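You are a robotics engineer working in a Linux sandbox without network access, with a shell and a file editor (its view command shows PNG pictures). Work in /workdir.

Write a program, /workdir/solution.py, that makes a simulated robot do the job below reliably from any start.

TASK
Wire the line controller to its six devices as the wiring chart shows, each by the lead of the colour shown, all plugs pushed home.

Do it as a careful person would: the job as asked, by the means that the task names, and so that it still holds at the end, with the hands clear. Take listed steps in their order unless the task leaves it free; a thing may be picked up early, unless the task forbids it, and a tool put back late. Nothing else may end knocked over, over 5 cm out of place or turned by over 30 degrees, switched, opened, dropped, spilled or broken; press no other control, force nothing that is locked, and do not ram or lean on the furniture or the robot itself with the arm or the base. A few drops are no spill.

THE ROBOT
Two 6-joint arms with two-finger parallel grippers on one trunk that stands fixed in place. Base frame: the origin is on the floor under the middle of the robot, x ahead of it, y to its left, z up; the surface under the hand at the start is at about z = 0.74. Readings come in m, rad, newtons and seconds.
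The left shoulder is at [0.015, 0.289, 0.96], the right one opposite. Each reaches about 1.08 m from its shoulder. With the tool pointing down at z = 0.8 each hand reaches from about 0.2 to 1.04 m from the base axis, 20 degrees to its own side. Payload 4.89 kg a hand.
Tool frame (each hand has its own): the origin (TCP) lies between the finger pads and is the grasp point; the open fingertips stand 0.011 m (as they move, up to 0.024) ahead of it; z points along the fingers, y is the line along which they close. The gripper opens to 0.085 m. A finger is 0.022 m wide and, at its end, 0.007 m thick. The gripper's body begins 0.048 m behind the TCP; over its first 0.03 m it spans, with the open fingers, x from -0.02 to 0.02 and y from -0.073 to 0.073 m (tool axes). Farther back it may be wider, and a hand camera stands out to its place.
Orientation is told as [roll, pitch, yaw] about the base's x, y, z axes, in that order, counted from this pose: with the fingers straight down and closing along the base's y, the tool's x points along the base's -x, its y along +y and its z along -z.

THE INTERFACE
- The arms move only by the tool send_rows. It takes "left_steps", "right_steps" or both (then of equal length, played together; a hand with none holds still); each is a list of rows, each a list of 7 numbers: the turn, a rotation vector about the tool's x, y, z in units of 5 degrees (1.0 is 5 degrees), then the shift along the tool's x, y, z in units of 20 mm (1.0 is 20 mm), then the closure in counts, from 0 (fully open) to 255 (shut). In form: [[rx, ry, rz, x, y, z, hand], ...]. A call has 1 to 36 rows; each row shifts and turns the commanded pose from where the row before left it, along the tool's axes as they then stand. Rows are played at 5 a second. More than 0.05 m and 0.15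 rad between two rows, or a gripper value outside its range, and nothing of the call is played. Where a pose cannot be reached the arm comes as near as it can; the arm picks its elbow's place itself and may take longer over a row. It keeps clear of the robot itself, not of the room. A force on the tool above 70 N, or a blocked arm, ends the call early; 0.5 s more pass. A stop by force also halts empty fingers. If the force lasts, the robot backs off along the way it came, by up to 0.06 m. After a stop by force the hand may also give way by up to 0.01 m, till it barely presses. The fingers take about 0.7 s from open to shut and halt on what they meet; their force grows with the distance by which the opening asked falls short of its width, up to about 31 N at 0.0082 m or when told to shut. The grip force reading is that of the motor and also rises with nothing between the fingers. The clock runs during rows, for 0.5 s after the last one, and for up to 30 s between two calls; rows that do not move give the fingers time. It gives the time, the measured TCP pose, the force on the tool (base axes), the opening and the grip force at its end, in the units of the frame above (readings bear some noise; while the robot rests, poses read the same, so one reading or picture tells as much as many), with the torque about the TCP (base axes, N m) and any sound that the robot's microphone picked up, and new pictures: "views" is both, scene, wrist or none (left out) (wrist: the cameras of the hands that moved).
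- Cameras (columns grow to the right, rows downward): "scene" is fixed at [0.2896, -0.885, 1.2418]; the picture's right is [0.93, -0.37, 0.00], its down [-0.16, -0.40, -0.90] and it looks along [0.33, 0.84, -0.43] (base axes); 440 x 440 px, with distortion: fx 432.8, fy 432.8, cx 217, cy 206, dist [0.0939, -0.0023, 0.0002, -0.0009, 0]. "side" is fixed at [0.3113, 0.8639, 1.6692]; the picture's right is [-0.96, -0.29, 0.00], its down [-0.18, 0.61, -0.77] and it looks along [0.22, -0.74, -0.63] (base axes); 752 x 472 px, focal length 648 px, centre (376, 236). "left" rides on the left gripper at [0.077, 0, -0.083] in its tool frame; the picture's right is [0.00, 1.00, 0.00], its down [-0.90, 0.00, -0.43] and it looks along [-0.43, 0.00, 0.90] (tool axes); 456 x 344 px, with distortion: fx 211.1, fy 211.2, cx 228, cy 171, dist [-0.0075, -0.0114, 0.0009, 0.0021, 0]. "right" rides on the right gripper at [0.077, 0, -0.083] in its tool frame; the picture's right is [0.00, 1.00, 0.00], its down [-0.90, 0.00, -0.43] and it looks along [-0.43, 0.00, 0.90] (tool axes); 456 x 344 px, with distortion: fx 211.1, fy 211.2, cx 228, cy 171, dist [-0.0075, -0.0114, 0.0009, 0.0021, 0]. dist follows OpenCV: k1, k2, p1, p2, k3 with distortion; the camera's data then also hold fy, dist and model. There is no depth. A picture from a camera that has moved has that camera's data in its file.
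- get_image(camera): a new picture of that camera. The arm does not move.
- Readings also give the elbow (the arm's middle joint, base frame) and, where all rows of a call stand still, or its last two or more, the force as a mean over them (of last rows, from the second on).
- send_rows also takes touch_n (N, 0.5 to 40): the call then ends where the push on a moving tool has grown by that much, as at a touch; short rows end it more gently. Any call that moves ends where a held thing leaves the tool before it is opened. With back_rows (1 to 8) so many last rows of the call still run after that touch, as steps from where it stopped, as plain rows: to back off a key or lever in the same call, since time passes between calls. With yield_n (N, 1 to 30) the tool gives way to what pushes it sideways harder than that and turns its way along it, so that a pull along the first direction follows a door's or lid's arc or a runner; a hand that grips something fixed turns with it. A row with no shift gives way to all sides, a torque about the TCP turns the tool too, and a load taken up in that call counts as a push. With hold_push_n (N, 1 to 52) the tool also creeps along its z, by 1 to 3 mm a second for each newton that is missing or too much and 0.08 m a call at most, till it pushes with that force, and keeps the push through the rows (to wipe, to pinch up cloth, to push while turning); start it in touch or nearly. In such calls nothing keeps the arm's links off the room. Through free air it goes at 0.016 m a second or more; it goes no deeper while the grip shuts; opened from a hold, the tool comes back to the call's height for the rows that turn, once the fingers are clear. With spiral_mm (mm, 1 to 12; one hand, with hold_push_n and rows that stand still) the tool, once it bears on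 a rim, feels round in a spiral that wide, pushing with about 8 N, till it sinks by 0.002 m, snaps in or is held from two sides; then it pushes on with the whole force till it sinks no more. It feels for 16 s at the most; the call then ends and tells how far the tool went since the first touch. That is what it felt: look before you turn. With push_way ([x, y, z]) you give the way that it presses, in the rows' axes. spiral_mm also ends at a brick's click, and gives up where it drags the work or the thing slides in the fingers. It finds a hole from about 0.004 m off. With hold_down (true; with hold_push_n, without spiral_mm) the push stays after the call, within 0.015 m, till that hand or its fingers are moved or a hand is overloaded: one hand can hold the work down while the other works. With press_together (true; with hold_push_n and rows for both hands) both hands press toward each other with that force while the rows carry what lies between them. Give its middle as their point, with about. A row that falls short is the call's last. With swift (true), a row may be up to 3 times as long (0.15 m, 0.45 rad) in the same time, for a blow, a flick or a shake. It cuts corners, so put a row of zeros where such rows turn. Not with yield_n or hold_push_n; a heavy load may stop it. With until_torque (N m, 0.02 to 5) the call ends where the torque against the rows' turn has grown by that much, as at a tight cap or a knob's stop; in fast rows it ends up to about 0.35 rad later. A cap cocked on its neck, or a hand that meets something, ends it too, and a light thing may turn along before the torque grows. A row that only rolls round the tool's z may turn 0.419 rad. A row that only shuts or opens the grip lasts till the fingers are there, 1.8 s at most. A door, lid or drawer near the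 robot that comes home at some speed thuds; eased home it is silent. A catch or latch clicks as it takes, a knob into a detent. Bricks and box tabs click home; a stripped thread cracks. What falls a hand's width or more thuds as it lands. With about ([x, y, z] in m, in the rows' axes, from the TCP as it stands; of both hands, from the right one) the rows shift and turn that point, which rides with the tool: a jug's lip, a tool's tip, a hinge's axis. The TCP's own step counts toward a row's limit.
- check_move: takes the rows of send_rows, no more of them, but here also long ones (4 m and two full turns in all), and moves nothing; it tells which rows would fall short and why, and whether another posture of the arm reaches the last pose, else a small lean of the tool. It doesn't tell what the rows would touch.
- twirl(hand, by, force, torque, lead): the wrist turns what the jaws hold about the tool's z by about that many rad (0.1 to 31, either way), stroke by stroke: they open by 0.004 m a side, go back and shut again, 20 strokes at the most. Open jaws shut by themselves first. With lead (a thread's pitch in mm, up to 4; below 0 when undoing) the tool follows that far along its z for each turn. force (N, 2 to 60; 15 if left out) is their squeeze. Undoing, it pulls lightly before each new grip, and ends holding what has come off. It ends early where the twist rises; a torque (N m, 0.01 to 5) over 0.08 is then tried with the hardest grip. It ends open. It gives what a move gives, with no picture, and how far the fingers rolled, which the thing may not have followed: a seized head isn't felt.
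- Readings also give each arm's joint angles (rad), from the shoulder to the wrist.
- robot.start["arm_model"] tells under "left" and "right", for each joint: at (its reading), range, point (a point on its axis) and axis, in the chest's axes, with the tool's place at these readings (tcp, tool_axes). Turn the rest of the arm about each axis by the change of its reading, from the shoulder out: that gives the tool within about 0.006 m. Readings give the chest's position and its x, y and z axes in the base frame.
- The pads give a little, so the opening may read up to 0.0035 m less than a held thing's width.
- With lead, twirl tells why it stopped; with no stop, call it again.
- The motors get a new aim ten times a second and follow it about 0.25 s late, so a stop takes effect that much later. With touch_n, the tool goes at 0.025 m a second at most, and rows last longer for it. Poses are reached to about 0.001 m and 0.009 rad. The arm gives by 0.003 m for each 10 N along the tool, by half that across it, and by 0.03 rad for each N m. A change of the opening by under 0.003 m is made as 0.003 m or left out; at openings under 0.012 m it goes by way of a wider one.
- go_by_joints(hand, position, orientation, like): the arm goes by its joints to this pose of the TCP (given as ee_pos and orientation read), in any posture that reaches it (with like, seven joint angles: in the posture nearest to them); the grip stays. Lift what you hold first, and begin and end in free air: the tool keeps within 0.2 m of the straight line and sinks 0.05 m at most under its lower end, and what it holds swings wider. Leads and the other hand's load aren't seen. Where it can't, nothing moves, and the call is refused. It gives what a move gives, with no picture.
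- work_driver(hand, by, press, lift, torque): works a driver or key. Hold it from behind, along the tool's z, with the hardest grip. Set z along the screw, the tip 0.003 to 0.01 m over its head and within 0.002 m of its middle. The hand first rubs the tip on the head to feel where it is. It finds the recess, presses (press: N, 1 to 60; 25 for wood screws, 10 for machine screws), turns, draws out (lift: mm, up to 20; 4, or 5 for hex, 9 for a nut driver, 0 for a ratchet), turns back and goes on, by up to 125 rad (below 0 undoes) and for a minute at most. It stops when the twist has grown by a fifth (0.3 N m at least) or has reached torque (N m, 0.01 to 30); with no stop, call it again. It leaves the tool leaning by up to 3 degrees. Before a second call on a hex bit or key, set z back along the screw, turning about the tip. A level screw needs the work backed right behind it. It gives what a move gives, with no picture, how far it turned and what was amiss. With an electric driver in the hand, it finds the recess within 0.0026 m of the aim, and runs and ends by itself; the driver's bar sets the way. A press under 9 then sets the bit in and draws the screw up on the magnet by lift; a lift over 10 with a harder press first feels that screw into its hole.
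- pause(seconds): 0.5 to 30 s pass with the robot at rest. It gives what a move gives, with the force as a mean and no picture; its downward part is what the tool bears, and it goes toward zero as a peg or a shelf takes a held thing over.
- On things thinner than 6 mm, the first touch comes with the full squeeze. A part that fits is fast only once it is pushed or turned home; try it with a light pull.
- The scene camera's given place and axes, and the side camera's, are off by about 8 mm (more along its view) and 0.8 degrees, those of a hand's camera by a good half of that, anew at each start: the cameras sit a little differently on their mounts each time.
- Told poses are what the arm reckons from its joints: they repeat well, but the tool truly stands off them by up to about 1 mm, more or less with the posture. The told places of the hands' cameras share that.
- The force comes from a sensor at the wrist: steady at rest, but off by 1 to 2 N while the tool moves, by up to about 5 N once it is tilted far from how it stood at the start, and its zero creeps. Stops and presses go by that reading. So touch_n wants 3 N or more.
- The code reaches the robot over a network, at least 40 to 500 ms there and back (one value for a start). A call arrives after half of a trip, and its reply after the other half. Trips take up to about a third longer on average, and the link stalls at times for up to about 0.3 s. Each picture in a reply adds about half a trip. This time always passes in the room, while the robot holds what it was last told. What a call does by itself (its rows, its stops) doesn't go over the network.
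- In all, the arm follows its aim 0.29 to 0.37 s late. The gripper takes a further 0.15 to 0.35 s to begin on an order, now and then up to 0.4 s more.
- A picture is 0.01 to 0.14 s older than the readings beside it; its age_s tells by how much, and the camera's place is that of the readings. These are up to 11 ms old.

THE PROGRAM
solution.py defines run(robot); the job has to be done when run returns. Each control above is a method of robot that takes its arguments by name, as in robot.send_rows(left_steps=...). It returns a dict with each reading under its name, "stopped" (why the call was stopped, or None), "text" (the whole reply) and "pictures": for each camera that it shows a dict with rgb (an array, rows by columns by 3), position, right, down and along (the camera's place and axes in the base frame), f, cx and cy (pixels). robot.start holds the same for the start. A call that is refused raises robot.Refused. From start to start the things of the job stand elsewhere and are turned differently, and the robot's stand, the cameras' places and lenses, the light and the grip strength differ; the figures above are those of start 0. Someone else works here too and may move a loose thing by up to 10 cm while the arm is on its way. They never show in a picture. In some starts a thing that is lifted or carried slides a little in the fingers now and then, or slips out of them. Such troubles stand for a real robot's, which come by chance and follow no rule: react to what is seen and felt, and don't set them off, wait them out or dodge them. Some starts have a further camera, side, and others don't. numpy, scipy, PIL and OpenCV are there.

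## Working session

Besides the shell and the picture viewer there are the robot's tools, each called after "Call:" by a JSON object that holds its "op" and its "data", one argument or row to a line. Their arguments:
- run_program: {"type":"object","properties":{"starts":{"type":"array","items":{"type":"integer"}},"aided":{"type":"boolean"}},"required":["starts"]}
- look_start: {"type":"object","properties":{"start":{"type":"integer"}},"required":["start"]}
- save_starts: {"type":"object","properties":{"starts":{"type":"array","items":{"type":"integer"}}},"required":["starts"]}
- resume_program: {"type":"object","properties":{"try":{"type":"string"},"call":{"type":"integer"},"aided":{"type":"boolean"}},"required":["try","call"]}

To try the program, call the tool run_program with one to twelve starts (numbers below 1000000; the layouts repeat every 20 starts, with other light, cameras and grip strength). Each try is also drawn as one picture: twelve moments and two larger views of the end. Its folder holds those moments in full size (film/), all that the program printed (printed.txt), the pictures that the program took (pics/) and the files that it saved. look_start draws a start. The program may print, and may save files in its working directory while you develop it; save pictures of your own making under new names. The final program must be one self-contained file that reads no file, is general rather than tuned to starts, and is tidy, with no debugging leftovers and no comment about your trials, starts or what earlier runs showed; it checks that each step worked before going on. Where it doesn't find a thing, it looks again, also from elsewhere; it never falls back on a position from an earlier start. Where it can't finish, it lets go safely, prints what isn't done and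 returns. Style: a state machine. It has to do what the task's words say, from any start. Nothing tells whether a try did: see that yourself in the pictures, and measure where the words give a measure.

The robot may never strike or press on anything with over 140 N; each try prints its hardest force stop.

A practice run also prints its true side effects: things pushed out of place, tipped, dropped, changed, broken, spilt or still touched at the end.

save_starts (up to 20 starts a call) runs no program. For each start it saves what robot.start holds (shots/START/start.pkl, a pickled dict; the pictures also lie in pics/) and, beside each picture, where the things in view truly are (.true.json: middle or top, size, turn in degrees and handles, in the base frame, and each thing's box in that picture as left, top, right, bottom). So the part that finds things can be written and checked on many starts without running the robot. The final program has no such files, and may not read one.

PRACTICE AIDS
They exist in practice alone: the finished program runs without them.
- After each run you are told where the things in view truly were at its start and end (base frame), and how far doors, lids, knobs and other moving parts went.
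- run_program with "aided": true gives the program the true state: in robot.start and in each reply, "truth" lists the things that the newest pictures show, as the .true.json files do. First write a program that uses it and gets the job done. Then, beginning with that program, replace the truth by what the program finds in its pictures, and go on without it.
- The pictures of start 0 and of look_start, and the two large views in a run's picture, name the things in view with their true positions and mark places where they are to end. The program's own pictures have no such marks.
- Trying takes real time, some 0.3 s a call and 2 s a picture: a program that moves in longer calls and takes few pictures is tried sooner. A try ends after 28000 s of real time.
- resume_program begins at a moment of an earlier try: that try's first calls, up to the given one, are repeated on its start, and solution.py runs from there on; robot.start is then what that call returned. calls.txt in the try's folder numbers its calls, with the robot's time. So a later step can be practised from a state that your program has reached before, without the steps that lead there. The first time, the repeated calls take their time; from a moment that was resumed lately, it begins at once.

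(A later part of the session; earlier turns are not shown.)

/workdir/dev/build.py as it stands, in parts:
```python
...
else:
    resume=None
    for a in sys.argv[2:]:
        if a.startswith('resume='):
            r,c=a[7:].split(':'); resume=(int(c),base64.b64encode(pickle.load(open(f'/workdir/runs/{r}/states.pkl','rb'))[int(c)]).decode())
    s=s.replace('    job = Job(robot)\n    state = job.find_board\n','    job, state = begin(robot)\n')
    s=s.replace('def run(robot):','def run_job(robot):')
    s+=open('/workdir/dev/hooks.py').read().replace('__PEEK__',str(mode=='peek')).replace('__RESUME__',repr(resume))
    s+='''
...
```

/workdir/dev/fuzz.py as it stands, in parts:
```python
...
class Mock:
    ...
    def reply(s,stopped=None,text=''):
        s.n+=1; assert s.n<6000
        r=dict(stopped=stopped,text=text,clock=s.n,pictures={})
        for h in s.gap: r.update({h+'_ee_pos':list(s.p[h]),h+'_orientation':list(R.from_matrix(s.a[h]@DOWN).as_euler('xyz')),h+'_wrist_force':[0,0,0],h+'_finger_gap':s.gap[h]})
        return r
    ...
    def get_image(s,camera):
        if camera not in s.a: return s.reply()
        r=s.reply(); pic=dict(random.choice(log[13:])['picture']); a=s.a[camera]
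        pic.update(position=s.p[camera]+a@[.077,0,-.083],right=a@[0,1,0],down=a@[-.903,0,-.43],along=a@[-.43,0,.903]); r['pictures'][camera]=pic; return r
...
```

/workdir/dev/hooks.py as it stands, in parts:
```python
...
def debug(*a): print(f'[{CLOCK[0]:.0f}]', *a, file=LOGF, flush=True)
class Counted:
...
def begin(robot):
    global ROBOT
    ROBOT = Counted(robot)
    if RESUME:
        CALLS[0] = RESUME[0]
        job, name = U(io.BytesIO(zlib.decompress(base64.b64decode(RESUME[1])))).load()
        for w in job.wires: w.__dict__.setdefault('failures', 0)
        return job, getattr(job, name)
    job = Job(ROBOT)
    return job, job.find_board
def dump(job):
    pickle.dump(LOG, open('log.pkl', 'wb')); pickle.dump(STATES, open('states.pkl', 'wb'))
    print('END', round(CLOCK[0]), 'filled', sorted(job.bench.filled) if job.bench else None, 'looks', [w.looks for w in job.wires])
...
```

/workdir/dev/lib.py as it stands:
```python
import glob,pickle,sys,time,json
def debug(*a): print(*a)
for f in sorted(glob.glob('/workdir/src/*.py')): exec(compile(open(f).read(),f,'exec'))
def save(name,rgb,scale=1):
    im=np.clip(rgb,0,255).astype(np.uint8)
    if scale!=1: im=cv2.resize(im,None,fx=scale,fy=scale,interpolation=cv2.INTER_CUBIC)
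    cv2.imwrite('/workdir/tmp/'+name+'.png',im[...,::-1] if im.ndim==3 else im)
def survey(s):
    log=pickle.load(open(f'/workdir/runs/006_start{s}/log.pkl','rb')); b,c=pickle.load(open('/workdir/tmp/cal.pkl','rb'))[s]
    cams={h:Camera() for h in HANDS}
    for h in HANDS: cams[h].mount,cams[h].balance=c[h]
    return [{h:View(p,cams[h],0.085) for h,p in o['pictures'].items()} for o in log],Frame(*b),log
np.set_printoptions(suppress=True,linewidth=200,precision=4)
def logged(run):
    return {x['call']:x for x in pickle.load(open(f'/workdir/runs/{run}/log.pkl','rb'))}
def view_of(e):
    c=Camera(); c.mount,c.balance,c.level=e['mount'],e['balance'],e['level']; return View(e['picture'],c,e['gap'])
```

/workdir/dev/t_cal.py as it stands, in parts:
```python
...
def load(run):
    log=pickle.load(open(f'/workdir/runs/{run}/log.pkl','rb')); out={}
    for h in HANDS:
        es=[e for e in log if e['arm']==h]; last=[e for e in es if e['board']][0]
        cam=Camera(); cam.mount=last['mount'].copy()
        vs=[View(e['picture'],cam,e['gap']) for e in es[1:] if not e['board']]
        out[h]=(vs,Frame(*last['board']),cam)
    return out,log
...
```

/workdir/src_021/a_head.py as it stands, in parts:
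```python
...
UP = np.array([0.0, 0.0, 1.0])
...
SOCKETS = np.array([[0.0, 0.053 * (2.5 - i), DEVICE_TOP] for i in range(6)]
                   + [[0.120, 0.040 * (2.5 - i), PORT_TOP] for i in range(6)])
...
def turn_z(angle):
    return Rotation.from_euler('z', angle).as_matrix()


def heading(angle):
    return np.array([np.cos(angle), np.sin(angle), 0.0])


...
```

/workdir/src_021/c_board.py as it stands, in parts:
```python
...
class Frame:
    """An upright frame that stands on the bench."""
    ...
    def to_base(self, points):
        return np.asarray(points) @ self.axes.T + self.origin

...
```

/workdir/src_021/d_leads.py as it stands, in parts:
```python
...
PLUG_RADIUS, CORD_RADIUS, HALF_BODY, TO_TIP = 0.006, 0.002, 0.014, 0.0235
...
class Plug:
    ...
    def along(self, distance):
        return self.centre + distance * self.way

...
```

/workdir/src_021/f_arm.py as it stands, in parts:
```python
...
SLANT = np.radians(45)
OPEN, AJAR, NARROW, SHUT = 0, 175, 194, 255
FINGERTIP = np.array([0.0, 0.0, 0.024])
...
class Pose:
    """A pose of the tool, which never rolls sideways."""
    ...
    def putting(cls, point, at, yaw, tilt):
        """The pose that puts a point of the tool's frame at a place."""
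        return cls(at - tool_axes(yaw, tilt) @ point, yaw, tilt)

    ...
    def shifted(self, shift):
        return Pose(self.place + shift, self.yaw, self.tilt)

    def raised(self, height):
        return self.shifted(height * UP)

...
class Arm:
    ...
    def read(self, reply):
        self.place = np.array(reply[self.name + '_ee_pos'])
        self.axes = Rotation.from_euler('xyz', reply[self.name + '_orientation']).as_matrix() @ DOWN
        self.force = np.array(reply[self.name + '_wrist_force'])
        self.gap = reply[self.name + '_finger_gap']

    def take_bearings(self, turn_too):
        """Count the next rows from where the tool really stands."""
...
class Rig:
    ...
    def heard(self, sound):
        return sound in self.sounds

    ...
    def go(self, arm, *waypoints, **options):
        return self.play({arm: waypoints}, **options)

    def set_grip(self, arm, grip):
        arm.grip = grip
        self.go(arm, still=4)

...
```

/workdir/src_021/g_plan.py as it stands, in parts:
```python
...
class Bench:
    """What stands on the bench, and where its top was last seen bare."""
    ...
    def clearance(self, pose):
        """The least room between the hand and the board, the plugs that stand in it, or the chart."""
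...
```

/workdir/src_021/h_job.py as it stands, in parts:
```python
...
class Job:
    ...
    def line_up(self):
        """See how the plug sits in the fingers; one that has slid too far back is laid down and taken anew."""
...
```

```bash
cd /workdir && sed -n 510,545p runs/021_start114/log.txt | cut -c1-220; cat dev/t_tilt.py | head -30
```

```text
[643] view 328
[643] == carry_to_port yellow right call 328
   #329 649.1 r [0.8507 0.0273 0.9559] y90 t-45 e[ 0.9 -0.  -0.1] F[-3.3 -3.1 -0.6] g0.0115  
[649] peek lifted 330
[649] == line_up yellow right call 330
   #331 651.1 r [0.8492 0.0124 0.8685] y90 t-45 e[-0.6  0.3 -0.5] F[-3.1 -3.9  0.3] g0.0115  
[651] view 332
[651] slide -0.0006 84.0 18.0
[651] protrusion 16.4
[651] == sweep yellow right call 332
   #333 652.9 r [0.8502 0.0117 0.8375] y90 t-45 e[ 0.4 -0.4  0.3] F[-3.  -3.4 -0.2] g0.0115  
   #334 656.4 r [0.8497 0.0122 0.8293] y90 t-45 e[-0.1  0.1  4.1] F[-2.7 -2.8  1.5] g0.0115 stopped in row 13 (right hand): the force on the tool change 
[656] floor True -0.4
   #335 661.9 r [0.8499 0.0244 0.8324] y90 t-45 e[ 0.1 -0.7  0.2] F[-3.1 -3.2 -0.4] g0.0115  
[662] view 336
[662] == push_in yellow right call 336
[662] try [0. 0. 0.]
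   #337 664.7 r [0.8499 0.0259 0.827 ] y90 t-45 e[-0.   0.7  2.2] F[-4.6 -3.8  5.1] g0.0115  
[665] press 9 0.0055 tip [ 0.7  0.  -3.3] F [-0.6  1.5  5.5] False
   #338 666.2 r [0.8496 0.0257 0.8251] y90 t-45 e[-0.3  0.5  3.8] F[-4.9 -3.9  8.8] g0.0115  
   #339 668.2 r [0.8496 0.0255 0.8224] y90 t-45 e[-0.3  0.3  8.6] F[-7.4 -4.3 15.9] g0.0115  
[668] press 9 0.0165 tip [ 0.3  0.3 -7.9] F [-1.1  4.3 16.3] False
   #340 669.9 r [0.8495 0.0254 0.821 ] y90 t-45 e[-0.4  0.2  9.2] F[-7.6 -4.2 18.2] g0.0115  ['heard: snap']
[670] press 9 0.0185 tip [ 0.2  0.4 -9.3] F [-1.   4.5 18.6] True
[670] == leave_plug yellow right call 340
   #341 671.0 r [0.8495 0.0258 0.8213] y90 t-45 e[0.  0.4 0.3] F[-4.4 -2.5  2.3] g0.0115  
   #342 673.1 r [0.8495 0.0255 0.8203] y90 t-45 e[ 0.  -0.3 -1. ] F[-3.5 -3.9 -0.2] g0.0264  
   #343 675.5 r [ 0.8499 -0.0236  1.0005] y90 t-45 e[0.5 0.4 0.7] F[-3.2 -2.5 -0.6] g0.0264  
[676] peek left 344
[676] == next_plug yellow right call 344
[676] == find_plug purple right call 344
   #345 680.2 r [ 0.3606 -0.5996  1.0811] y0 t0 e[0.6 0.4 1.1] F[-0.4  0.1  0.5] g0.0264  
   #346 684.1 l [0.7079 0.2866 0.8892] y-24 t11 e[-0.7 -0.1 -0.3] F[-0.7 -0.6  1.1] g0.0852  
[684] view 347
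[684] option [('Plug', 0.8, -0.99), ('Plug', 0.0, -0.5), ('Plug', 0.0, -0.49), ('Cord', 0.0, -0.07)]
[684] == take_plug purple left call 347
exec(open('/workdir/dev/lib.py').read())
import re
def cases(run):
    log=pickle.load(open(f'/workdir/runs/{run}/log.pkl','rb')); txt=open(f'/workdir/runs/{run}/log.txt').read()
    out=[]
    for i,e in enumerate(log):
        if e['held'] and abs(e['held'][2][2])>.5 and not log[i-1]['held'] and i+2<len(log) and log[i+2]['held']:
            seg=txt[txt.index(f"view {log[i+2]['call']}\n"):]; seg=seg[:re.search('== (leave_plug|back_off|lay_out|recover)',seg).start()]; p=re.findall(r'second look.* p (-?\d+)',txt[:txt.index(f"view {e['call']}\n")])[-1]; e['p']=p
            n=seg.count('press'); ok='True' in seg
            out.append((log[i-2],log[i-1],e,log[i+1],log[i+2],n,ok))
    return out
def truth(e,colour,near):
    c=[t for t in e['truth'] or [] if t['name']==colour+' plug' and np.linalg.norm(np.array(t['centre'])-near)<.02]
    return c[0] if c else None
if __name__=='__main__':
  for run in [a for a in sys.argv[1:] if a[0]!='-']:
    for look,look2,g,h,h2,n,ok in cases(run):
        col=g['held'][0]; s=f"{run[-2:]} #{g['call']} {col[:3]} {g['arm'][0]} n={n} {'ok ' if ok else 'BAD'} p={g['p']}"
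        near=g['place']+g['axes']@g['held'][1]
        t=truth(look2,col,near-.03*UP); s+=f" lying {t['centre'][2]} {t['tilt']}" if t else ''
        for e in (g,h2):
            near=e['place']+e['axes']@e['held'][1]; t=truth(e,col,near)
            if t:
                way=e['axes']@e['held'][2]; side=e['axes'][:,1]; d=np.array(t['centre'])-near
                s+=f" | t{t['tilt']} ax{d@way*1000:.1f} x{d@np.cross(way,side)*1000:.1f} y{d@side*1000:.1f}"
        if '-a' in sys.argv or not ok or abs(int(g['p']))>2 or re.search(r'lying \S+ (?!90|89|91)',s): print(s)
```

```bash
cd /workdir && awk '/== carry_to_port purple/{f=1} f{print} /== leave_plug purple right/{if(f)exit}' runs/021_start117/log.txt | cut -c1-170 | grep -v "^\[.*view\|peek" | head -120; cat dev/zoom.py
```

```text
[844] == carry_to_port purple right call 420
   #421 850.3 r [ 0.8458 -0.1136  0.9566] y90 t-45 e[-0.8 -0.5  0.3] F[0.8 0.  0.1] g0.0116  
[850] == line_up purple right call 422
   #423 852.5 r [ 0.8471 -0.1283  0.8697] y90 t-45 e[ 0.5 -0.3  0.4] F[ 0.8 -0.3  0.3] g0.0116  
[852] slide -0.0038 66.0 20.0
[852] protrusion 13.2
[852] == sweep purple right call 424
   #425 854.4 r [ 0.8463 -0.1277  0.8343] y90 t-45 e[-0.3  0.3 -0. ] F[ 0.8 -1.1 -0.3] g0.0116  
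   #426 857.5 r [ 0.8462 -0.1275  0.8259] y90 t-45 e[-0.4  0.5  3.6] F[ 1.1 -0.1  1.5] g0.0116 stopped in row 12 (right hand): the force on the tool change 
[858] floor True -0.9
   #427 863.1 r [ 0.8471 -0.1152  0.8293] y90 t-45 e[ 0.5 -0.2 -0. ] F[ 0.5 -1.   0.2] g0.0116  
[863] == push_in purple right call 428
[863] try [0. 0. 0.]
   #429 865.9 r [ 0.8473 -0.1145  0.8247] y90 t-45 e[0.6 0.6 2.9] F[4.1 0.4 5. ] g0.0116  
[866] press 10 0.0055 tip [ 0.6 -0.6 -2.6] F [ 1.4 -3.6  4.8] False
   #430 867.4 r [ 0.8475 -0.1147  0.8237] y90 t-45 e[0.8 0.4 5.4] F[4.  0.6 9.2] g0.0116  
   #431 869.5 r [ 0.8478 -0.1153  0.8215] y90 t-45 e[ 1.1 -0.2 10.7] F[ 1.2  0.8 19.3] g0.0116  
[870] press 10 0.0165 tip [-0.2 -1.1 -5.8] F [ 1.8 -0.7 19.1] False
   #432 871.2 r [ 0.8478 -0.1158  0.821 ] y90 t-45 e[ 1.1 -0.7 12.2] F[ 1.6 -0.3 22.4] g0.0116  
[871] press 10 0.0185 tip [-0.7 -1.1 -6.3] F [ 0.7 -1.1 22.2] False
   #433 872.9 r [ 0.8478 -0.1158  0.821 ] y90 t-45 e[ 1.1 -0.7 12.2] F[ 1.6 -0.4 22.4] g0.0116  
[873] press 10 0.0185 tip [-0.7 -1.1 -6.3] F [ 0.6 -1.1 22.2] False
[873] == back_off purple right call 433
   #434 875.2 r [ 0.8466 -0.1149  0.8361] y90 t-45 e[-0.1  0.2  0.8] F[ 0.4 -0.2 -0.5] g0.0116  
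   #437 878.5 r [ 0.8458 -0.1151  0.9176] y90 t-45 e[-0.9 -0.   0.3] F[ 1.1 -0.9 -0.3] g0.0116  
[878] == line_up purple right call 437
   #438 880.3 r [ 0.8468 -0.1279  0.8669] y90 t-45 e[ 0.2  0.1 -0.4] F[ 0.1  0.1 -0.2] g0.0116  
[880] slide -0.0018 59.0 14.0
[880] protrusion 13.2
[880] == sweep purple right call 439
   #440 882.2 r [ 0.8557 -0.1052  0.8344] y90 t-45 e[0.3 0.2 0.1] F[ 0.2 -0.8 -0.4] g0.0116  
   #441 885.7 r [ 0.8555 -0.106   0.8258] y90 t-45 e[ 0.1 -0.6  3.5] F[-0.4 -0.9  1. ] g0.0116 stopped in row 13 (right hand): the force on the tool change 
[886] floor True -1.0
   #442 892.4 r [ 0.8469 -0.1152  0.8291] y90 t-45 e[ 0.3 -0.2 -0.2] F[ 0.6 -0.9  0.4] g0.0116  
[892] == push_in purple right call 443
[892] try [0. 0. 0.]
   #444 895.3 r [ 0.848  -0.1154  0.8237] y90 t-45 e[ 1.3 -0.3  1.9] F[ 1.4 -2.2  4.5] g0.0116  
[895] press 10 0.0055 tip [-0.3 -1.3 -3.6] F [-1.3 -0.8  4.1] False
   #445 896.8 r [ 0.8478 -0.1159  0.8229] y90 t-45 e[ 1.1 -0.8  4.6] F[ 0.2 -1.7  8.1] g0.0116  
   #446 898.9 r [ 0.848  -0.1158  0.8206] y90 t-45 e[ 1.3 -0.7  9.8] F[-2.6 -1.  18.9] g0.0116  
[899] press 10 0.0165 tip [-0.7 -1.3 -6.7] F [-0.1  3.2 18.5] False
   #447 900.6 r [ 0.8482 -0.1159  0.8202] y90 t-45 e[ 1.5 -0.8 11.4] F[-3.3 -0.8 22.5] g0.0116  
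[901] press 10 0.0185 tip [-0.8 -1.5 -7.1] F [ 0.1  3.9 22.1] False
   #448 902.3 r [ 0.8482 -0.1159  0.8202] y90 t-45 e[ 1.5 -0.8 11.4] F[-3.5 -0.9 22.4] g0.0116  
[902] press 10 0.0185 tip [-0.8 -1.5 -7.1] F [-0.   4.1 22. ] False
[902] == back_off purple right call 448
   #449 904.6 r [ 0.847  -0.1149  0.8359] y90 t-45 e[0.3 0.2 0.6] F[ 0.9 -0.3 -1. ] g0.0116  
   #452 908.0 r [ 0.8469 -0.1158  0.9169] y90 t-45 e[ 0.2 -0.7 -0.4] F[ 0.4 -0.8 -0.4] g0.0116  
[908] == line_up purple right call 452
   #453 909.8 r [ 0.8461 -0.1276  0.8667] y90 t-45 e[-0.5  0.4 -0.6] F[ 0.3 -0.4  0.1] g0.0116  
[910] slide -0.0024 55.0 13.0
[910] protrusion 12.6
[910] == sweep purple right call 454
   #455 911.7 r [ 0.833  -0.1156  0.8342] y90 t-45 e[-0.6  0.5  0.5] F[ 0.6 -0.9 -0.2] g0.0116  
   #456 915.1 r [ 0.8335 -0.1164  0.8255] y90 t-45 e[-0.1 -0.3  3.8] F[ 0.7 -0.2  1.3] g0.0116 stopped in row 13 (right hand): the force on the tool change 
[915] floor True -0.7
   #457 921.8 r [ 0.8468 -0.1142  0.8286] y90 t-45 e[ 0.2  0.8 -0.1] F[ 0.  -0.6  0.4] g0.0116  
[922] == push_in purple right call 458
[922] try [0. 0. 0.]
   #459 924.7 r [ 0.8477 -0.1152  0.824 ] y90 t-45 e[ 1.  -0.1  2.8] F[ 2.6 -0.1  4.7] g0.0116  
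[925] press 10 0.0055 tip [-0.1 -1.  -2.7] F [ 0.5 -2.6  4.3] False
   #460 926.2 r [ 0.8477 -0.1153  0.8218] y90 t-45 e[ 1.  -0.2  4.1] F[ 1.3 -1.2  8.1] g0.0116  
   #461 928.3 r [ 0.848  -0.1156  0.8203] y90 t-45 e[ 1.3 -0.5 10.1] F[-2.5 -0.9 20.2] g0.0116  
[928] press 10 0.0165 tip [-0.5 -1.3 -6.4] F [-0.3  2.5 19.8] False
   #462 930.0 r [ 0.8479 -0.1157  0.8199] y90 t-45 e[ 1.2 -0.6 11.7] F[-1.2  1.2 22.7] g0.0116  
[930] press 10 0.0185 tip [-0.6 -1.2 -6.8] F [ 1.8  1.2 22.3] False
   #463 931.7 r [ 0.8479 -0.1157  0.8199] y90 t-45 e[ 1.2 -0.6 11.7] F[-1.3  1.  22.8] g0.0116  
[932] press 10 0.0185 tip [-0.6 -1.2 -6.8] F [ 1.6  1.3 22.4] False
[932] == back_off purple right call 463
   #464 934.1 r [ 0.8467 -0.1146  0.8348] y90 t-45 e[0.  0.5 0.1] F[ 0.8 -0.2 -1.1] g0.0116  
   #467 937.5 r [ 0.8467 -0.1152  0.9168] y90 t-45 e[ 0.  -0.1  0.1] F[ 0.3 -0.9 -0.6] g0.0116  
[938] == line_up purple right call 467
   #468 939.2 r [ 0.8466 -0.1285  0.8668] y90 t-45 e[ 0.  -0.5  0.1] F[ 0.  -0.3 -0.1] g0.0116  
[939] slide -0.002 63.0 18.0
[939] protrusion 12.4
[939] == sweep purple right call 469
   #470 941.1 r [ 0.857  -0.1229  0.8333] y90 t-45 e[ 0.1  0.  -0.2] F[ 0.5 -0.5 -0.8] g0.0116  
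   #471 944.3 r [ 0.8565 -0.1229  0.8254] y90 t-45 e[-0.4  0.   3.9] F[0.7 0.3 0.5] g0.0116 stopped in row 12 (right hand): the force on the tool change 
[944] floor True -0.6
   #472 951.0 r [ 0.8473 -0.1147  0.8286] y90 t-45 e[0.7 0.3 0.1] F[-0.3 -0.4  1.6] g0.0116  
[951] == push_in purple right call 473
[951] try [0. 0. 0.]
   #474 953.8 r [ 0.8478 -0.1156  0.8233] y90 t-45 e[ 1.2 -0.4  2.3] F[ 3.  -1.9  5.2] g0.0116  
[954] press 10 0.0055 tip [-0.4 -1.2 -3.2] F [-1.5 -3.3  3.6] False
   #475 955.3 r [ 0.8476 -0.1157  0.8214] y90 t-45 e[ 1.  -0.5  3.9] F[ 3.6 -2.6  9.1] g0.0116  
   #476 957.5 r [ 0.8478 -0.1159  0.8195] y90 t-45 e[ 1.2 -0.7  9.5] F[ 0.6 -2.5 20.3] g0.0116  
[958] press 10 0.0165 tip [-0.7 -1.2 -7. ] F [-2.1 -0.9 18.7] False
   #477 959.1 r [ 0.8481 -0.1159  0.8184] y90 t-45 e[ 1.5 -0.7 10.4] F[ 1.2 -2.1 20.9] g0.0116  
[959] press 10 0.0185 tip [-0.7 -1.5 -8.1] F [-1.7 -1.5 19.3] False
   #478 960.9 r [ 0.8481 -0.1159  0.8184] y90 t-45 e[ 1.5 -0.7 10.4] F[ 1.3 -2.1 21.1] g0.0116  
[961] press 10 0.0185 tip [-0.7 -1.5 -8.1] F [-1.7 -1.6 19.5] False
[961] == back_off purple right call 478
   #479 963.2 r [ 0.8461 -0.1147  0.8345] y90 t-45 e[-0.5  0.5  0. ] F[ 0.  -0.1 -1.3] g0.0116  
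   #482 966.5 r [ 0.8468 -0.1157  0.9165] y90 t-45 e[ 0.2 -0.5  0. ] F[-0.2 -0.5 -0.1] g0.0116  
[966] == line_up purple right call 482
   #483 968.3 r [ 0.8468 -0.1278  0.8663] y90 t-45 e[ 0.2  0.2 -0.2] F[ 0.8 -1.  -0.2] g0.0116  
[968] slide -0.0018 64.0 17.0
[968] protrusion 12.4
[968] == sweep purple right call 484
   #485 970.2 r [ 0.8444 -0.1018  0.8334] y90 t-45 e[ 0.   0.4 -0.1] F[0.3 0.1 0.2] g0.0116  
   #486 973.5 r [ 0.8441 -0.102   0.8254] y90 t-45 e[-0.3  0.2  3.9] F[ 0.7 -1.   1.4] g0.0116 stopped in row 12 (right hand): the force on the tool change 
[974] floor True -0.6
   #487 980.3 r [ 0.8464 -0.1148  0.8285] y90 t-45 e[-0.2  0.2 -0. ] F[ 0.5 -0.9  1.9] g0.0116  
[980] == push_in purple right call 488
[980] try [0. 0. 0.]
   #489 983.2 r [ 0.8472 -0.1154  0.8262] y90 t-45 e[ 0.5 -0.2  5.2] F[-0.8 -1.5 11.9] g0.0116  
[983] press 10 0.0055 tip [-0.2 -0.5 -0.3] F [-0.6  1.3 10. ] False
   #490 984.6 r [ 0.8468 -0.1148  0.8284] y90 t-45 e[ 0.1  0.4 -0.1] F[ 0.2 -1.   1.6] g0.0116  
[985] try [-2.8  0.   0. ]
   #491 987.3 r [ 0.8466 -0.1184  0.825 ] y90 t-45 e[-0.1 -0.4  4. ] F[-1.6 -0.3  8.1] g0.0116  
[987] press 10 0.0055 tip [-3.2  0.1 -1.5] F [0.6 2.1 6.2] False
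   #492 988.6 r [ 0.8466 -0.1182  0.8281] y90 t-45 e[-0.1 -0.2 -0.4] F[ 0.3 -0.1 -0.7] g0.0116  
[989] try [2.8 0.  0. ]
   #493 991.5 r [ 0.847  -0.1114  0.825 ] y90 t-45 e[0.3 1.  4. ] F[ 1.1 -0.2  6.1] g0.0116  
[992] press 10 0.0055 tip [ 3.8 -0.3 -1.5] F [ 0.7 -0.6  4.2] False
   #494 992.8 r [ 0.8468 -0.1116  0.8291] y90 t-45 e[0.1 0.8 0.6] F[-0.1 -0.1 -0.3] g0.0116  
[993] try [-1.4     2.4249  0.    ]
   #495 995.7 r [ 0.8443 -0.1175  0.825 ] y90 t-45 e[ 0.1 -0.9  4. ] F[-1.3 -0.1  7.9] g0.0116  
[996] press 10 0.0055 tip [-2.3  2.4 -1.5] F [0.8 1.8 6. ] False
   #496 997.0 r [ 0.8444 -0.1171  0.8284] y90 t-45 e[ 0.2 -0.5 -0.1] F[ 0.9 -0.2 -1.2] g0.0116  
"zoom.py RUN socket call,call.. [half px] -> tmp/m.png, crops round a socket"
exec(open('/workdir/dev/lib.py').read())
log=logged(sys.argv[1]); k=int(sys.argv[2]); h=int(sys.argv[4]) if len(sys.argv)>4 else 55; ims=[]
for c in map(int,sys.argv[3].split(',')):
    e=log[c]; v=view_of(e); p=v.project(Frame(*e['board']).to_base(SOCKETS[k])); x,y=p.round().astype(int)
    im=np.pad((255*(np.clip(v.rgb,0,255)/255)**.7).astype(np.uint8),((h,h),(h,h),(0,0)))[y:y+2*h,x:x+2*h]
    im=cv2.resize(im,(400,400),interpolation=cv2.INTER_CUBIC); cv2.circle(im,tuple(((p-[x,y]+h+.5)*200/h).astype(int)),2,(0,255,0),-1)
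    cv2.putText(im,str(c),(4,16),0,.55,(255,0,255),2); ims.append(im)
while len(ims)%4: ims.append(ims[0]*0)
save('m',np.vstack([np.hstack(ims[i:i+4]) for i in range(0,len(ims),4)]))
```

```bash
cd /workdir && ls runs/021_start117 && sed -n 428,434p runs/021_start117/calls.txt | cut -c1-600; cat dev/ed.py; cat dev/lib.py | head -40
```

```text
calls.txt
film
film.png
log.pkl
log.txt
pics
printed.txt
solution.py
states.pkl
428 863.3 s get_image
429 865.9 s send_rows
430 867.4 s send_rows
431 869.5 s send_rows
432 871.2 s send_rows
433 872.9 s send_rows
434 875.2 s send_rows
def sub(p,a,b):
    p='/workdir/src/'+p; s=open(p).read(); assert s.count(a)==1,(p,a,s.count(a)); open(p,'w').write(s.replace(a,b))
def between(p,a,b,new):
    p='/workdir/src/'+p; s=open(p).read(); i=s.index(a); j=s.index(b,i) if b else len(s); open(p,'w').write(s[:i]+new+s[j:])
H='h_job.py'
import glob,pickle,sys,time,json
def debug(*a): print(*a)
for f in sorted(glob.glob('/workdir/src/*.py')): exec(compile(open(f).read(),f,'exec'))
def save(name,rgb,scale=1):
    im=np.clip(rgb,0,255).astype(np.uint8)
    if scale!=1: im=cv2.resize(im,None,fx=scale,fy=scale,interpolation=cv2.INTER_CUBIC)
    cv2.imwrite('/workdir/tmp/'+name+'.png',im[...,::-1] if im.ndim==3 else im)
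def survey(s):
    log=pickle.load(open(f'/workdir/runs/006_start{s}/log.pkl','rb')); b,c=pickle.load(open('/workdir/tmp/cal.pkl','rb'))[s]
    cams={h:Camera() for h in HANDS}
    for h in HANDS: cams[h].mount,cams[h].balance=c[h]
    return [{h:View(p,cams[h],0.085) for h,p in o['pictures'].items()} for o in log],Frame(*b),log
np.set_printoptions(suppress=True,linewidth=200,precision=4)
def logged(run):
    return {x['call']:x for x in pickle.load(open(f'/workdir/runs/{run}/log.pkl','rb'))}
def view_of(e):
    c=Camera(); c.mount,c.balance,c.level=e['mount'],e['balance'],e['level']; return View(e['picture'],c,e['gap'])
```

```bash
cd /workdir && python - <<'E'
import re
s=open('dev/build.py').read()
s=s.replace("""    resume=None
""","""    resume=[]
""").replace("""            r,c=a[7:].split(':'); resume=(int(c),base64.b64encode(pickle.load(open(f'/workdir/runs/{r}/states.pkl','rb'))[int(c)]).decode())
""","""            r,c=a[7:].split(':'); c,_,at=c.partition('@'); at=int(at or c)
            clock=[float(l.split()[1]) for l in open(f'/workdir/runs/{r}/calls.txt') if l.split()[0]==str(at)][0]
            resume.append((at,base64.b64encode(pickle.load(open(f'/workdir/runs/{r}/states.pkl','rb'))[int(c)]).decode(),clock))
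""")
open('dev/build.py','w').write(s)
s=open('dev/hooks.py').read()
s=s.replace("""    global ROBOT
    ROBOT = Counted(robot)
    if RESUME:
""","""    global ROBOT, RESUME
    ROBOT = Counted(robot)
    if RESUME:
        RESUME = min(RESUME, key=lambda r: abs(r[2] - robot.start['clock']))
""")
open('dev/hooks.py','w').write(s)
E
cat > dev/x_push.py <<'E'

_read = Arm.read
def _read2(self, reply):
    _read(self, reply); self.torque = np.array(reply[self.name + '_torque'])
Arm.read = _read2
def say(job, tag, rest, trest, truth=False):
    arm, seat = job.arm, job.seat
    R = turn_z(seat.yaw); F = arm.force - rest; T = arm.torque - trest
    tip = arm.axes @ arm.held.along(TO_TIP - 0.002) if arm.held else np.zeros(3)
    M = T - np.cross(tip, F)
    rot = Rotation.from_matrix(arm.axes @ seat.axes.T).as_rotvec(degrees=True)
    t = ''
    if truth:
        r = job.rig.robot.get_image(camera=arm.name)
        t = [(x['centre'], x.get('tilt')) for x in r['truth'] if x['name'] == job.wire.colour + ' plug' and x['centre'][2] > .795]
    debug('X', tag, 'cmd', ((arm.aim.place - seat.place) @ R * 1000).round(1), 'at', ((arm.place - seat.place) @ R * 1000).round(1), 'F', (F @ R).round(1), 'M', (M @ R * 1000).round(), 'rot', (rot @ R).round(2), job.rig.sounds[-12:], t)
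def about(pose, point, turn):
    at = pose.place + pose.axes @ point
    return Pose.putting(point, at, pose.yaw + turn, pose.tilt)
def trial(job, kind):
    arm, seat = job.arm, job.seat
    rest, trest = arm.force, arm.torque
    job.rig.sounds = ''
    job.rig.go(arm, seat.raised(0.002), seat.raised(-0.0055), step=0.002, still=3, pushing=True)
    say(job, kind, rest, trest, True)
    shift = np.zeros(3); tip = arm.held.along(TO_TIP)
    for depth in (0.011, 0.013, 0.015, 0.0165, 0.018):
        if 'null' in kind:
            shift = shift + 0.00035 * (arm.force - rest) * [1, 1, 0] + (arm.place - arm.aim.place) * [0, 0, 0]
        pose = seat.shifted(shift - depth * UP); path = [pose]
        if 'twist' in kind: path += [about(pose, tip, t) for t in (0.12, -0.12, 0.12, -0.12)] + [pose]
        if 'circle' in kind: path += [pose.shifted(0.0015 * heading(a)) for a in np.arange(9) * np.pi / 4] + [pose]
        job.rig.go(arm, *path, step=0.003, still=3, pushing=True)
        say(job, kind, rest, trest, job.rig.heard('snap'))
        if job.rig.heard('snap'): break
    job.rig.go(arm, seat.shifted(shift + 0.012 * UP), step=0.003, still=2)
    job.rig.sounds = ''
def exp117(job):
    for kind in ('plain', 'twist', 'null', 'circle', 'plain', 'null twist', 'twist', 'null', 'circle'):
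        job.line_up()
        job.rig.go(job.arm, job.seat.raised(0.002), step=0.006, still=3)
        job.seat = job.seat.shifted((job.seat.axes - job.arm.axes) @ job.arm.held.along(TO_TIP))
        trial(job, kind)
def exp114(job):
    arm = job.arm
    arm.read(job.rig.robot.start); arm.take_bearings(True)
    arm.aim = Pose(arm.place - [-0.0004, 0.0002, 0.0092], arm.aim.yaw, arm.aim.tilt)
    job.seat = seat = arm.aim.raised(0.0185)
    rest, trest = np.array([-3.1, -3.2, -0.4]), arm.torque * 0
    say(job, 'start', rest, trest, True)
    tip = arm.held.along(TO_TIP)
    mode = MODE114
    if mode == 'twist':
        pose = seat.raised(-0.0165)
        for k in range(3):
            job.rig.go(arm, pose, *[about(pose, tip, t) for t in (0.12, -0.12)], pose, step=0.003, still=3, pushing=True)
            say(job, 'twist', rest, trest, True)
    if mode == 'null':
        for k in range(3):
            job.rig.go(arm, arm.aim.shifted(0.00035 * (arm.force - rest) * [1, 1, 0]), step=0.003, still=3, pushing=True)
            say(job, 'null', rest, trest, True)
    job.rig.go(arm, arm.aim.shifted(arm.place - arm.aim.place))
    say(job, 'eased', rest, trest, True)
    job.rig.set_grip(arm, NARROW); say(job, 'open', rest, trest, True)
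    job.rig.set_grip(arm, SHUT); say(job, 'shut', rest, trest, True)
    job.rig.go(arm, arm.aim.raised(-0.007), step=0.003, still=3, pushing=True); say(job, 'push', rest, trest, True)
    job.rig.go(arm, arm.aim.shifted(arm.place - arm.aim.place)); job.rig.set_grip(arm, NARROW); say(job, 'open', rest, trest, True)
MODE114 = 'regrip'
def run_job(robot):
    job, state = begin(robot)
    (exp114 if RESUME[0] == 340 else exp117)(job)
    dump(job)
E
python dev/build.py dev +dev/x_push.py resume=021_start117:422 resume=021_start114:330@340
```

```text
1515 lines
```

Call:
{"op": "resume_program", "data": {
  "try": "021_start114",
  "call": 340,
  "aided": true
}}

```text
start 114: the program ran to its end; ended at 682 s after 12 calls; force stops 0; side effects: none; picture: runs/022_start114/film.png
truly, at the start (base frame, m): red lead middle [0.654, 0.347, 0.743]; red plug middle [0.582, 0.319, 0.746], turned -121.0 degrees; red plug middle [0.566, 0.292, 0.746], turned -121.0 degrees; white lead middle [0.844, -0.21, 0.743]; white plug middle [0.733, -0.186, 0.746], turned -94.0 degrees; white plug middle [0.73, -0.218, 0.746], turned -94.0 degrees; blue lead middle [0.672, 0.282, 0.747]; blue plug middle [0.571, 0.23, 0.746], turned -55.0 degrees; blue plug middle [0.59, 0.204, 0.746], turned -55.0 degrees; yellow lead middle [0.856, -0.331, 0.743]; yellow plug middle [0.746, -0.298, 0.746], turned -99.0 degrees; yellow plug middle [0.741, -0.329, 0.746], turned -99.0 degrees; purple lead middle [0.771, 0.276, 0.743]; purple plug middle [0.675, 0.337, 0.746], turned -115.0 degrees; purple plug middle [0.661, 0.308, 0.746], turned -115.0 degrees; orange lead middle [0.686, -0.12, 0.744]
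truly, at the end (base frame, m): red lead middle [0.795, 0.156, 0.795]; red plug middle [0.729, 0.091, 0.788], turned -125.0 degrees; red plug middle [0.849, 0.165, 0.802], turned -171.0 degrees; white lead middle [0.833, 0.204, 0.85]; white plug middle [0.849, 0.125, 0.802], turned 134.0 degrees; white plug middle [0.729, 0.198, 0.788], turned -135.0 degrees; blue lead middle [0.824, 0.016, 0.809]; blue plug middle [0.849, 0.085, 0.802], turned -42.0 degrees; blue plug middle [0.729, -0.014, 0.788], turned -153.0 degrees; yellow lead middle [0.818, 0.099, 0.825]; yellow plug middle [0.729, 0.145, 0.788], turned -101.0 degrees; yellow plug middle [0.848, 0.044, 0.805], turned 64.0 degrees; purple lead middle [0.771, 0.276, 0.743]; purple plug middle [0.672, 0.332, 0.746], turned -111.0 degrees; purple plug middle [0.661, 0.308, 0.746], turned -115.0 degrees; orange lead middle [0.686, -0.12, 0.744]
END 682 filled [0, 1, 2, 4, 6, 7, 8] looks [3, 3, 3, 3, 0, 0]
```

Call:
{"op": "resume_program", "data": {
  "try": "021_start117",
  "call": 422,
  "aided": true
}}

```text
start 117: the program ran to its end; ended at 1049 s after 95 calls; force stops 0; side effects: wr purple lead b is still touched; picture: runs/023_start117/film.png
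truly, at the start (base frame, m): red lead middle [0.899, 0.283, 0.743]; red plug middle [0.788, 0.31, 0.746], turned -95.0 degrees; red plug middle [0.785, 0.278, 0.746], turned -95.0 degrees; white lead middle [0.848, -0.305, 0.743]; white plug middle [0.737, -0.281, 0.746], turned -94.0 degrees; white plug middle [0.734, -0.313, 0.746], turned -94.0 degrees; blue lead middle [0.686, 0.099, 0.763]; blue plug middle [0.583, 0.095, 0.746], turned -85.0 degrees; blue plug middle [0.585, 0.064, 0.746], turned -87.0 degrees; yellow lead middle [0.88, -0.423, 0.743]; yellow plug middle [0.775, -0.379, 0.746], turned -105.0 degrees; yellow plug middle [0.766, -0.41, 0.746], turned -105.0 degrees; purple lead middle [0.698, 0.205, 0.743]; purple plug middle [0.584, 0.196, 0.746], turned -78.0 degrees; purple plug middle [0.591, 0.165, 0.746], turned -78.0 degrees; orange lead middle [0.649, -0.198, 0.744]
truly, at the end (base frame, m): red lead middle [0.793, 0.073, 0.795]; red plug middle [0.729, -0.009, 0.788], turned 5.0 degrees; red plug middle [0.849, 0.065, 0.802], turned 36.0 degrees; white lead middle [0.826, 0.102, 0.826]; white plug middle [0.849, 0.025, 0.802], turned -49.0 degrees; white plug middle [0.729, 0.097, 0.788], turned -59.0 degrees; blue lead middle [0.826, -0.081, 0.81]; blue plug middle [0.729, -0.114, 0.788], turned -87.0 degrees; blue plug middle [0.849, -0.015, 0.802], turned 79.0 degrees; yellow lead middle [0.819, 0.033, 0.843]; yellow plug middle [0.728, 0.044, 0.789], turned -63.0 degrees; yellow plug middle [0.849, -0.055, 0.802], turned 151.0 degrees; purple lead middle [0.82, -0.116, 0.822]; purple plug middle [0.729, -0.167, 0.788], turned -113.0 degrees; purple plug middle [0.847, -0.096, 0.824], turned 134.0 degrees; orange lead middle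 [0.598, -0.394, 0.743]
END 1049 filled [0, 1, 2, 4, 5, 6, 7, 8, 9] looks [3, 2, 5, 3, 2, 1]
```

```bash
cd /workdir; grep " X " runs/022_start114/log.txt | cut -c1-220; echo; grep " X \|protr" runs/023_start117/log.txt | sed 's/  */ /g' | cut -c1-220
```

```text
[0] X start cmd [  0.    0.  -18.5] at [ 0.2  0.4 -9.3] F [-1.   4.5 18.6] M [-399. -340. -339.] rot [-0.08 -0.    0.  ]  heard: snap [([0.849, 0.045, 0.804], 1)]
[671] X eased cmd [ 0.6  0.4 -9. ] at [ 0.6  0.4 -9. ] F [0.7 0.4 3. ] M [-325. -416. -248.] rot [ 0.08  0.69 -0.12]  heard: snap [([0.849, 0.045, 0.804], 1)]
[674] X open cmd [ 0.8  0.3 -9.9] at [ 0.8  0.3 -9.9] F [-0.2 -0.1  0. ] M [-296. -388. -288.] rot [ 0.08  0.69 -0.12]  heard: snap [([0.848, 0.044, 0.805], 5)]
[676] X shut cmd [ 0.9  0.6 -9.8] at [ 0.9  0.6 -9.8] F [0.6 1.2 0.2] M [-345. -353. -303.] rot [ 0.08  0.69 -0.01]  heard: snap [([0.849, 0.044, 0.805], 3)]
[678] X push cmd [  0.9   0.6 -16.8] at [  0.5   0.6 -10. ] F [-0.5  2.7 12.2] M [-332. -379. -283.] rot [-0.08  0.11  0.17]  heard: snap [([0.849, 0.044, 0.805], 4)]
[682] X open cmd [ 0.6  0.6 -9.9] at [ 0.6  0.6 -9.9] F [-0.2  0.1 -0.3] M [-324. -423. -312.] rot [ 0.    0.57 -0.09]  heard: snap [([0.848, 0.044, 0.805], 4)]

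[852] protrusion 13.0
[858] X plain cmd [ 0. 0. -5.5] at [ 0.6 -1.1 -2. ] F [ 0.9 -3.1 6.3] M [51. 23. -1.] rot [-0.2 -0.44 0.02] [([0.849, -0.096, 0.811], 2)]
[861] X plain cmd [ 0. 0. -11.] at [ 0.1 -1.3 -3.9] F [ 1.2 -1.4 12.8] M [ 42. -50. -13.] rot [-0.28 -0.78 -0. ] 
[863] X plain cmd [ 0. 0. -13.] at [ 0.1 -1.1 -4.8] F [ 0.7 -1.3 15.4] M [ 80. -85. 25.] rot [-0.36 -1.01 0.03] 
[864] X plain cmd [ 0. 0. -15.] at [-0.4 -1.2 -5.3] F [ 0.4 -0.4 18.2] M [ 69. -80. 18.] rot [-0.36 -1.12 0.03] 
[866] X plain cmd [ 0. 0. -16.5] at [-0.8 -1.2 -5.6] F [-1.6 0.4 20.3] M [ 85. -140. 23.] rot [-0.64 -1.07 -0.03] 
[868] X plain cmd [ 0. 0. -18.] at [-0.4 -1. -8.1] F [-1.6 -0.1 18.3] M [ 92. -62. 43.] rot [-0.64 -0.84 -0.03] 
[873] protrusion 13.4
[878] X twist cmd [ 0. 0. -5.5] at [-0.4 -0.9 -2.9] F [ 0.5 -2.7 5.1] M [19. 75. 21.] rot [-0.4 -0.26 -0.12] [([0.848, -0.096, 0.811], 4)]
[882] X twist cmd [ 0. 0. -11.] at [-0.3 -1.3 -6.6] F [-0.8 -0.7 7.6] M [-33. -4. -36.] rot [-0.36 -0.26 -0.08] 
[886] X twist cmd [ 0. 0. -13.] at [-0.4 -1.3 -7.6] F [-1. -0.4 9.2] M [-53. -71. -72.] rot [-0.2 -0.38 -0.21] 
[889] X twist cmd [ 0. 0. -15.] at [ 0. -1.3 -10.9] F [ 0.6 -2.7 7. ] M [ -70. 45. -139.] rot [-0.48 -0.38 -0.09] heard: snap [([0.849, -0.096, 0.803], 3)]
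[894] protrusion 13.0
[900] X null cmd [ 0. 0. -5.5] at [-0.3 -0.6 -3.6] F [ 1.9 -3.7 3.3] M [ 73. 131. 60.] rot [-0.48 -0.5 0.02] [([0.848, -0.097, 0.81], 4)]
[903] X null cmd [ 0.7 -1.3 -11. ] at [-0.6 -1.1 -5.6] F [0.5 0.8 8.6] M [ -7. 83. -15.] rot [-0.32 -0.61 0.19] 
[904] X null cmd [ 0.8 -1. -13. ] at [-0.7 -1.3 -6.1] F [ 0.8 2.1 11.7] M [ -2. 125. -11.] rot [-0.36 -0.84 0.15] 
[906] X null cmd [ 1.1 -0.3 -15. ] at [-0.6 -1.3 -6.4] F [ 1.4 -0.5 15.7] M [-16. 115. -51.] rot [-0.68 -1.01 0.05] 
[908] X null cmd [ 1.6 -0.5 -16.5] at [-0.6 -1.5 -6.7] F [-0.1 1.3 17.8] M [ 30. 123. 5.] rot [-0.56 -1.01 0.11] 
[910] X null cmd [ 1.6 0. -18. ] at [-0.4 -1. -7. ] F [-1.6 0.8 19.8] M [ 1. 149. -25.] rot [-0.72 -1.01 -0.05] 
[915] protrusion 12.8
[921] X circle cmd [ 0. 0. -5.5] at [-0.2 -0.3 0.9] F [-1.1 3. 11.7] M [-15. -63. 2.] rot [-0.2 -0.78 0.31] [([0.848, -0.096, 0.814], 4)]
[925] X circle cmd [ 0. 0. -11.] at [-0.6 -1.4 -5.3] F [-2.1 -1.1 10.7] M [ 32. -68. 62.] rot [-0.48 -0.67 0.08] 
[929] X circle cmd [ 0. 0. -13.] at [-0.5 -1.2 -7.1] F [-2.3 -0.7 10.6] M [-102. -68. -46.] rot [-0.48 -0.61 0.14] 
[933] X circle cmd [ 0. 0. -15.] at [-0.3 -1.1 -7.6] F [-1.9 -0. 13.9] M [-45. -88. -9.] rot [-0.56 -0.78 0.11] 
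[936] X circle cmd [ 0. 0. -16.5] at [-0.4 -1.2 -8. ] F [-1.9 0.1 16. ] M [ 13. -107. 49.] rot [-0.64 -0.9 0.03] 
[940] X circle cmd [ 0. 0. -18.] at [-0.4 -1.4 -9.1] F [-0.5 2.4 16.4] M [-90. 0. -16.] rot [-0.48 -0.9 0.19] 
[945] protrusion 11.8
[951] X plain cmd [ 0. 0. -5.5] at [ 0.4 -1.4 -4. ] F [ 0.2 -0.6 2.9] M [-69. 152. -69.] rot [-0.28 -0.32 -0. ] [([0.848, -0.096, 0.809], 3)]
[953] X plain cmd [ 0. 0. -11.] at [ 0.2 -1.1 -6. ] F [-0.3 1.2 8.5] M [-90. 43. -73.] rot [-0.36 -0.61 0.15] 
[955] X plain cmd [ 0. 0. -13.] at [ 0.1 -1.3 -6.9] F [-0.4 1.6 11.2] M [-62. -18. -41.] rot [-0.4 -0.72 0.11] 
[957] X plain cmd [ 0. 0. -15.] at [-0. -1.4 -7.4] F [-0.2 2. 13. ] M [-46. -35. -19.] rot [-0.4 -0.84 0.22] 
[959] X plain cmd [ 0. 0. -16.5] at [ 0.1 -1.4 -9.9] F [-0. 1.3 11.8] M [ 7. 107. -35.] rot [-0.28 -0.61 0.11] heard: snap [([0.849, -0.096, 0.804], 3)]
[964] protrusion 11.6
[970] X null twist cmd [ 0. 0. -5.5] at [ 0.1 -1.3 -3.7] F [0.3 0.4 2.6] M [-43. 10. -58.] rot [-0.2 -0.38 0.08] [([0.849, -0.096, 0.809], 3)]
[974] X null twist cmd [ 0.1 0.1 -11. ] at [ 0.1 -1.3 -6.6] F [ 2. -3.1 7.1] M [88. 64. 19.] rot [-0.2 -0.49 -0.32] 
[977] X null twist cmd [ 0.8 -0.9 -13. ] at [ 0.7 -1.6 -9.5] F [-0.4 0.3 5.1] M [ 10. 103. -106.] rot [-0.12 -0.03 -0.12] heard: snap [([0.849, -0.096, 0.803], 3)]
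[982] protrusion 11.4
[988] X twist cmd [ 0. 0. -5.5] at [ 0.1 -1. -3. ] F [ 2.7 -4.7 5. ] M [ 41. 178. 19.] rot [-0.4 -0.61 -0.18] [([0.849, -0.096, 0.81], 3)]
[992] X twist cmd [ 0. 0. -11.] at [ 0.7 -1. -8.4] F [ 2.4 -2.7 4.4] M [-16. 96. -40.] rot [-0.56 -0.32 -0.28] 
[995] X twist cmd [ 0. 0. -13.] at [ 0.6 -1.2 -9.5] F [ 2.6 -3.4 4.7] M [187. 128. 44.] rot [-0.36 -0.26 -0.37] heard: snap [([0.849, -0.096, 0.803], 3)]
[1000] protrusion 11.4
[1006] X null cmd [ 0. 0. -5.5] at [-0.1 -0.9 -2.5] F [ 1.5 -3.7 5.2] M [ 78. -50. 50.] rot [-0.4 -0.38 -0.18] [([0.848, -0.097, 0.811], 4)]
[1008] X null cmd [ 0.5 -1.3 -11. ] at [-0.6 -1.4 -6.1] F [ 0. -0.1 9.9] M [26. 50. 22.] rot [-0.36 -0.49 -0.2 ] 
[1010] X null cmd [ 0.5 -1.3 -13. ] at [-0.6 -1.4 -6.5] F [ 0.1 0.4 12.4] M [ 50. 112. 52.] rot [-0.36 -0.61 -0.14] 
[1012] X null cmd [ 0.6 -1.2 -15. ] at [-0.4 -1.3 -7. ] F [ 0.2 1.6 16.1] M [ 40. 117. 29.] rot [-0.36 -0.72 -0.08] 
[1013] X null cmd [ 0.6 -0.6 -16.5] at [-0.4 -1.3 -7.4] F [-0. 2. 18.3] M [68. 84. 51.] rot [-0.44 -0.84 -0.05] 
[1015] X null cmd [ 0.6 0.1 -18. ] at [-0.1 -1.2 -9.3] F [ 1.2 -2.8 16. ] M [152. 158. 73.] rot [-0.56 -0.61 -0.17] 
[1020] protrusion 11.0
[1026] X circle cmd [ 0. 0. -5.5] at [-0.4 -0.8 -3.2] F [-0.5 -1.3 4.1] M [-65. -19. -85.] rot [-0.28 -0.21 -0.17] [([0.848, -0.096, 0.81], 4)]
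[1030] X circle cmd [ 0. 0. -11.] at [-0.5 -1.5 -5.6] F [-0.3 0.5 9.3] M [-25. 37. -29.] rot [-0.28 -0.38 -0.06] 
[1034] X circle cmd [ 0. 0. -13.] at [-0.3 -1.4 -6.4] F [-0.3 1. 11.1] M [-31. 2. -49.] rot [-0.28 -0.49 -0.12] 
[1037] X circle cmd [ 0. 0. -15.] at [-0.4 -1.5 -6.8] F [ 0.1 2. 15. ] M [-13. 52. -19.] rot [-0.36 -0.72 -0.08] 
[1041] X circle cmd [ 0. 0. -16.5] at [ 0.1 -1.5 -9.1] F [ 1.7 -0.9 12.5] M [ 34. 127. -13.] rot [-0.44 -0.61 -0.16] 
[1045] X circle cmd [ 0. 0. -18.] at [ 0. -1.5 -9.5] F [ 1.9 0.8 17. ] M [ -1. 221. -96.] rot [-0.44 -0.72 -0.16] heard: snap [([0.849, -0.096, 0.804], 4)]
```

```bash
cd /workdir && sed -i "s/^MODE114 = .*/MODE114 = 'twist'/" dev/x_push.py && python dev/build.py dev +dev/x_push.py resume=021_start117:422 resume=021_start114:330@340 && cat > tmp/c.py <<'E'
exec(open('/workdir/dev/lib.py').read())
board=Frame(0.73,0,0.74,0); chart=Frame(0.93,0,.74,0); b=Bench(board,chart)
for k in (2,0,4,1,5,3):
    for side in (1,-1):
        print(k,side,[[round(b.clearance(Pose.putting(FINGERTIP,board.to_base(SOCKETS[k])+0.008*UP,-side*t+d,-SLANT))*1000) for d in (-.12,0,.12)] for t in (.6,.5,.4,.3)])
    b.filled.add(k)
E
python tmp/c.py
```

```text
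1515 lines
2 1 [[-2, -3, -2], [-3, -2, -2], [-2, -2, -1], [-2, -1, 0]]
2 -1 [[-2, -3, -2], [-2, -2, -3], [-1, -2, -2], [0, -1, -2]]
0 1 [[-2, -3, -2], [-3, -2, -2], [-2, -2, -1], [-2, -1, 0]]
0 -1 [[-2, -3, -2], [-2, -2, -3], [-1, -2, -2], [0, -1, -2]]
4 1 [[-2, -3, -2], [-3, -2, -2], [-2, -2, -1], [-2, -1, 0]]
4 -1 [[-2, -3, -2], [-2, -2, -3], [-1, -2, -2], [0, -1, -2]]
1 1 [[-21, -16, -9], [-17, -10, -4], [-11, -5, -1], [-6, -2, 0]]
1 -1 [[-9, -16, -21], [-4, -10, -17], [-1, -5, -11], [0, -2, -6]]
5 1 [[-21, -16, -9], [-17, -10, -4], [-11, -5, -1], [-6, -2, 0]]
5 -1 [[-2, -3, -2], [-2, -2, -3], [-1, -2, -2], [0, -1, -2]]
3 1 [[-21, -16, -9], [-17, -10, -4], [-11, -5, -1], [-6, -2, 0]]
3 -1 [[-9, -16, -21], [-4, -10, -17], [-1, -5, -11], [0, -2, -6]]
```

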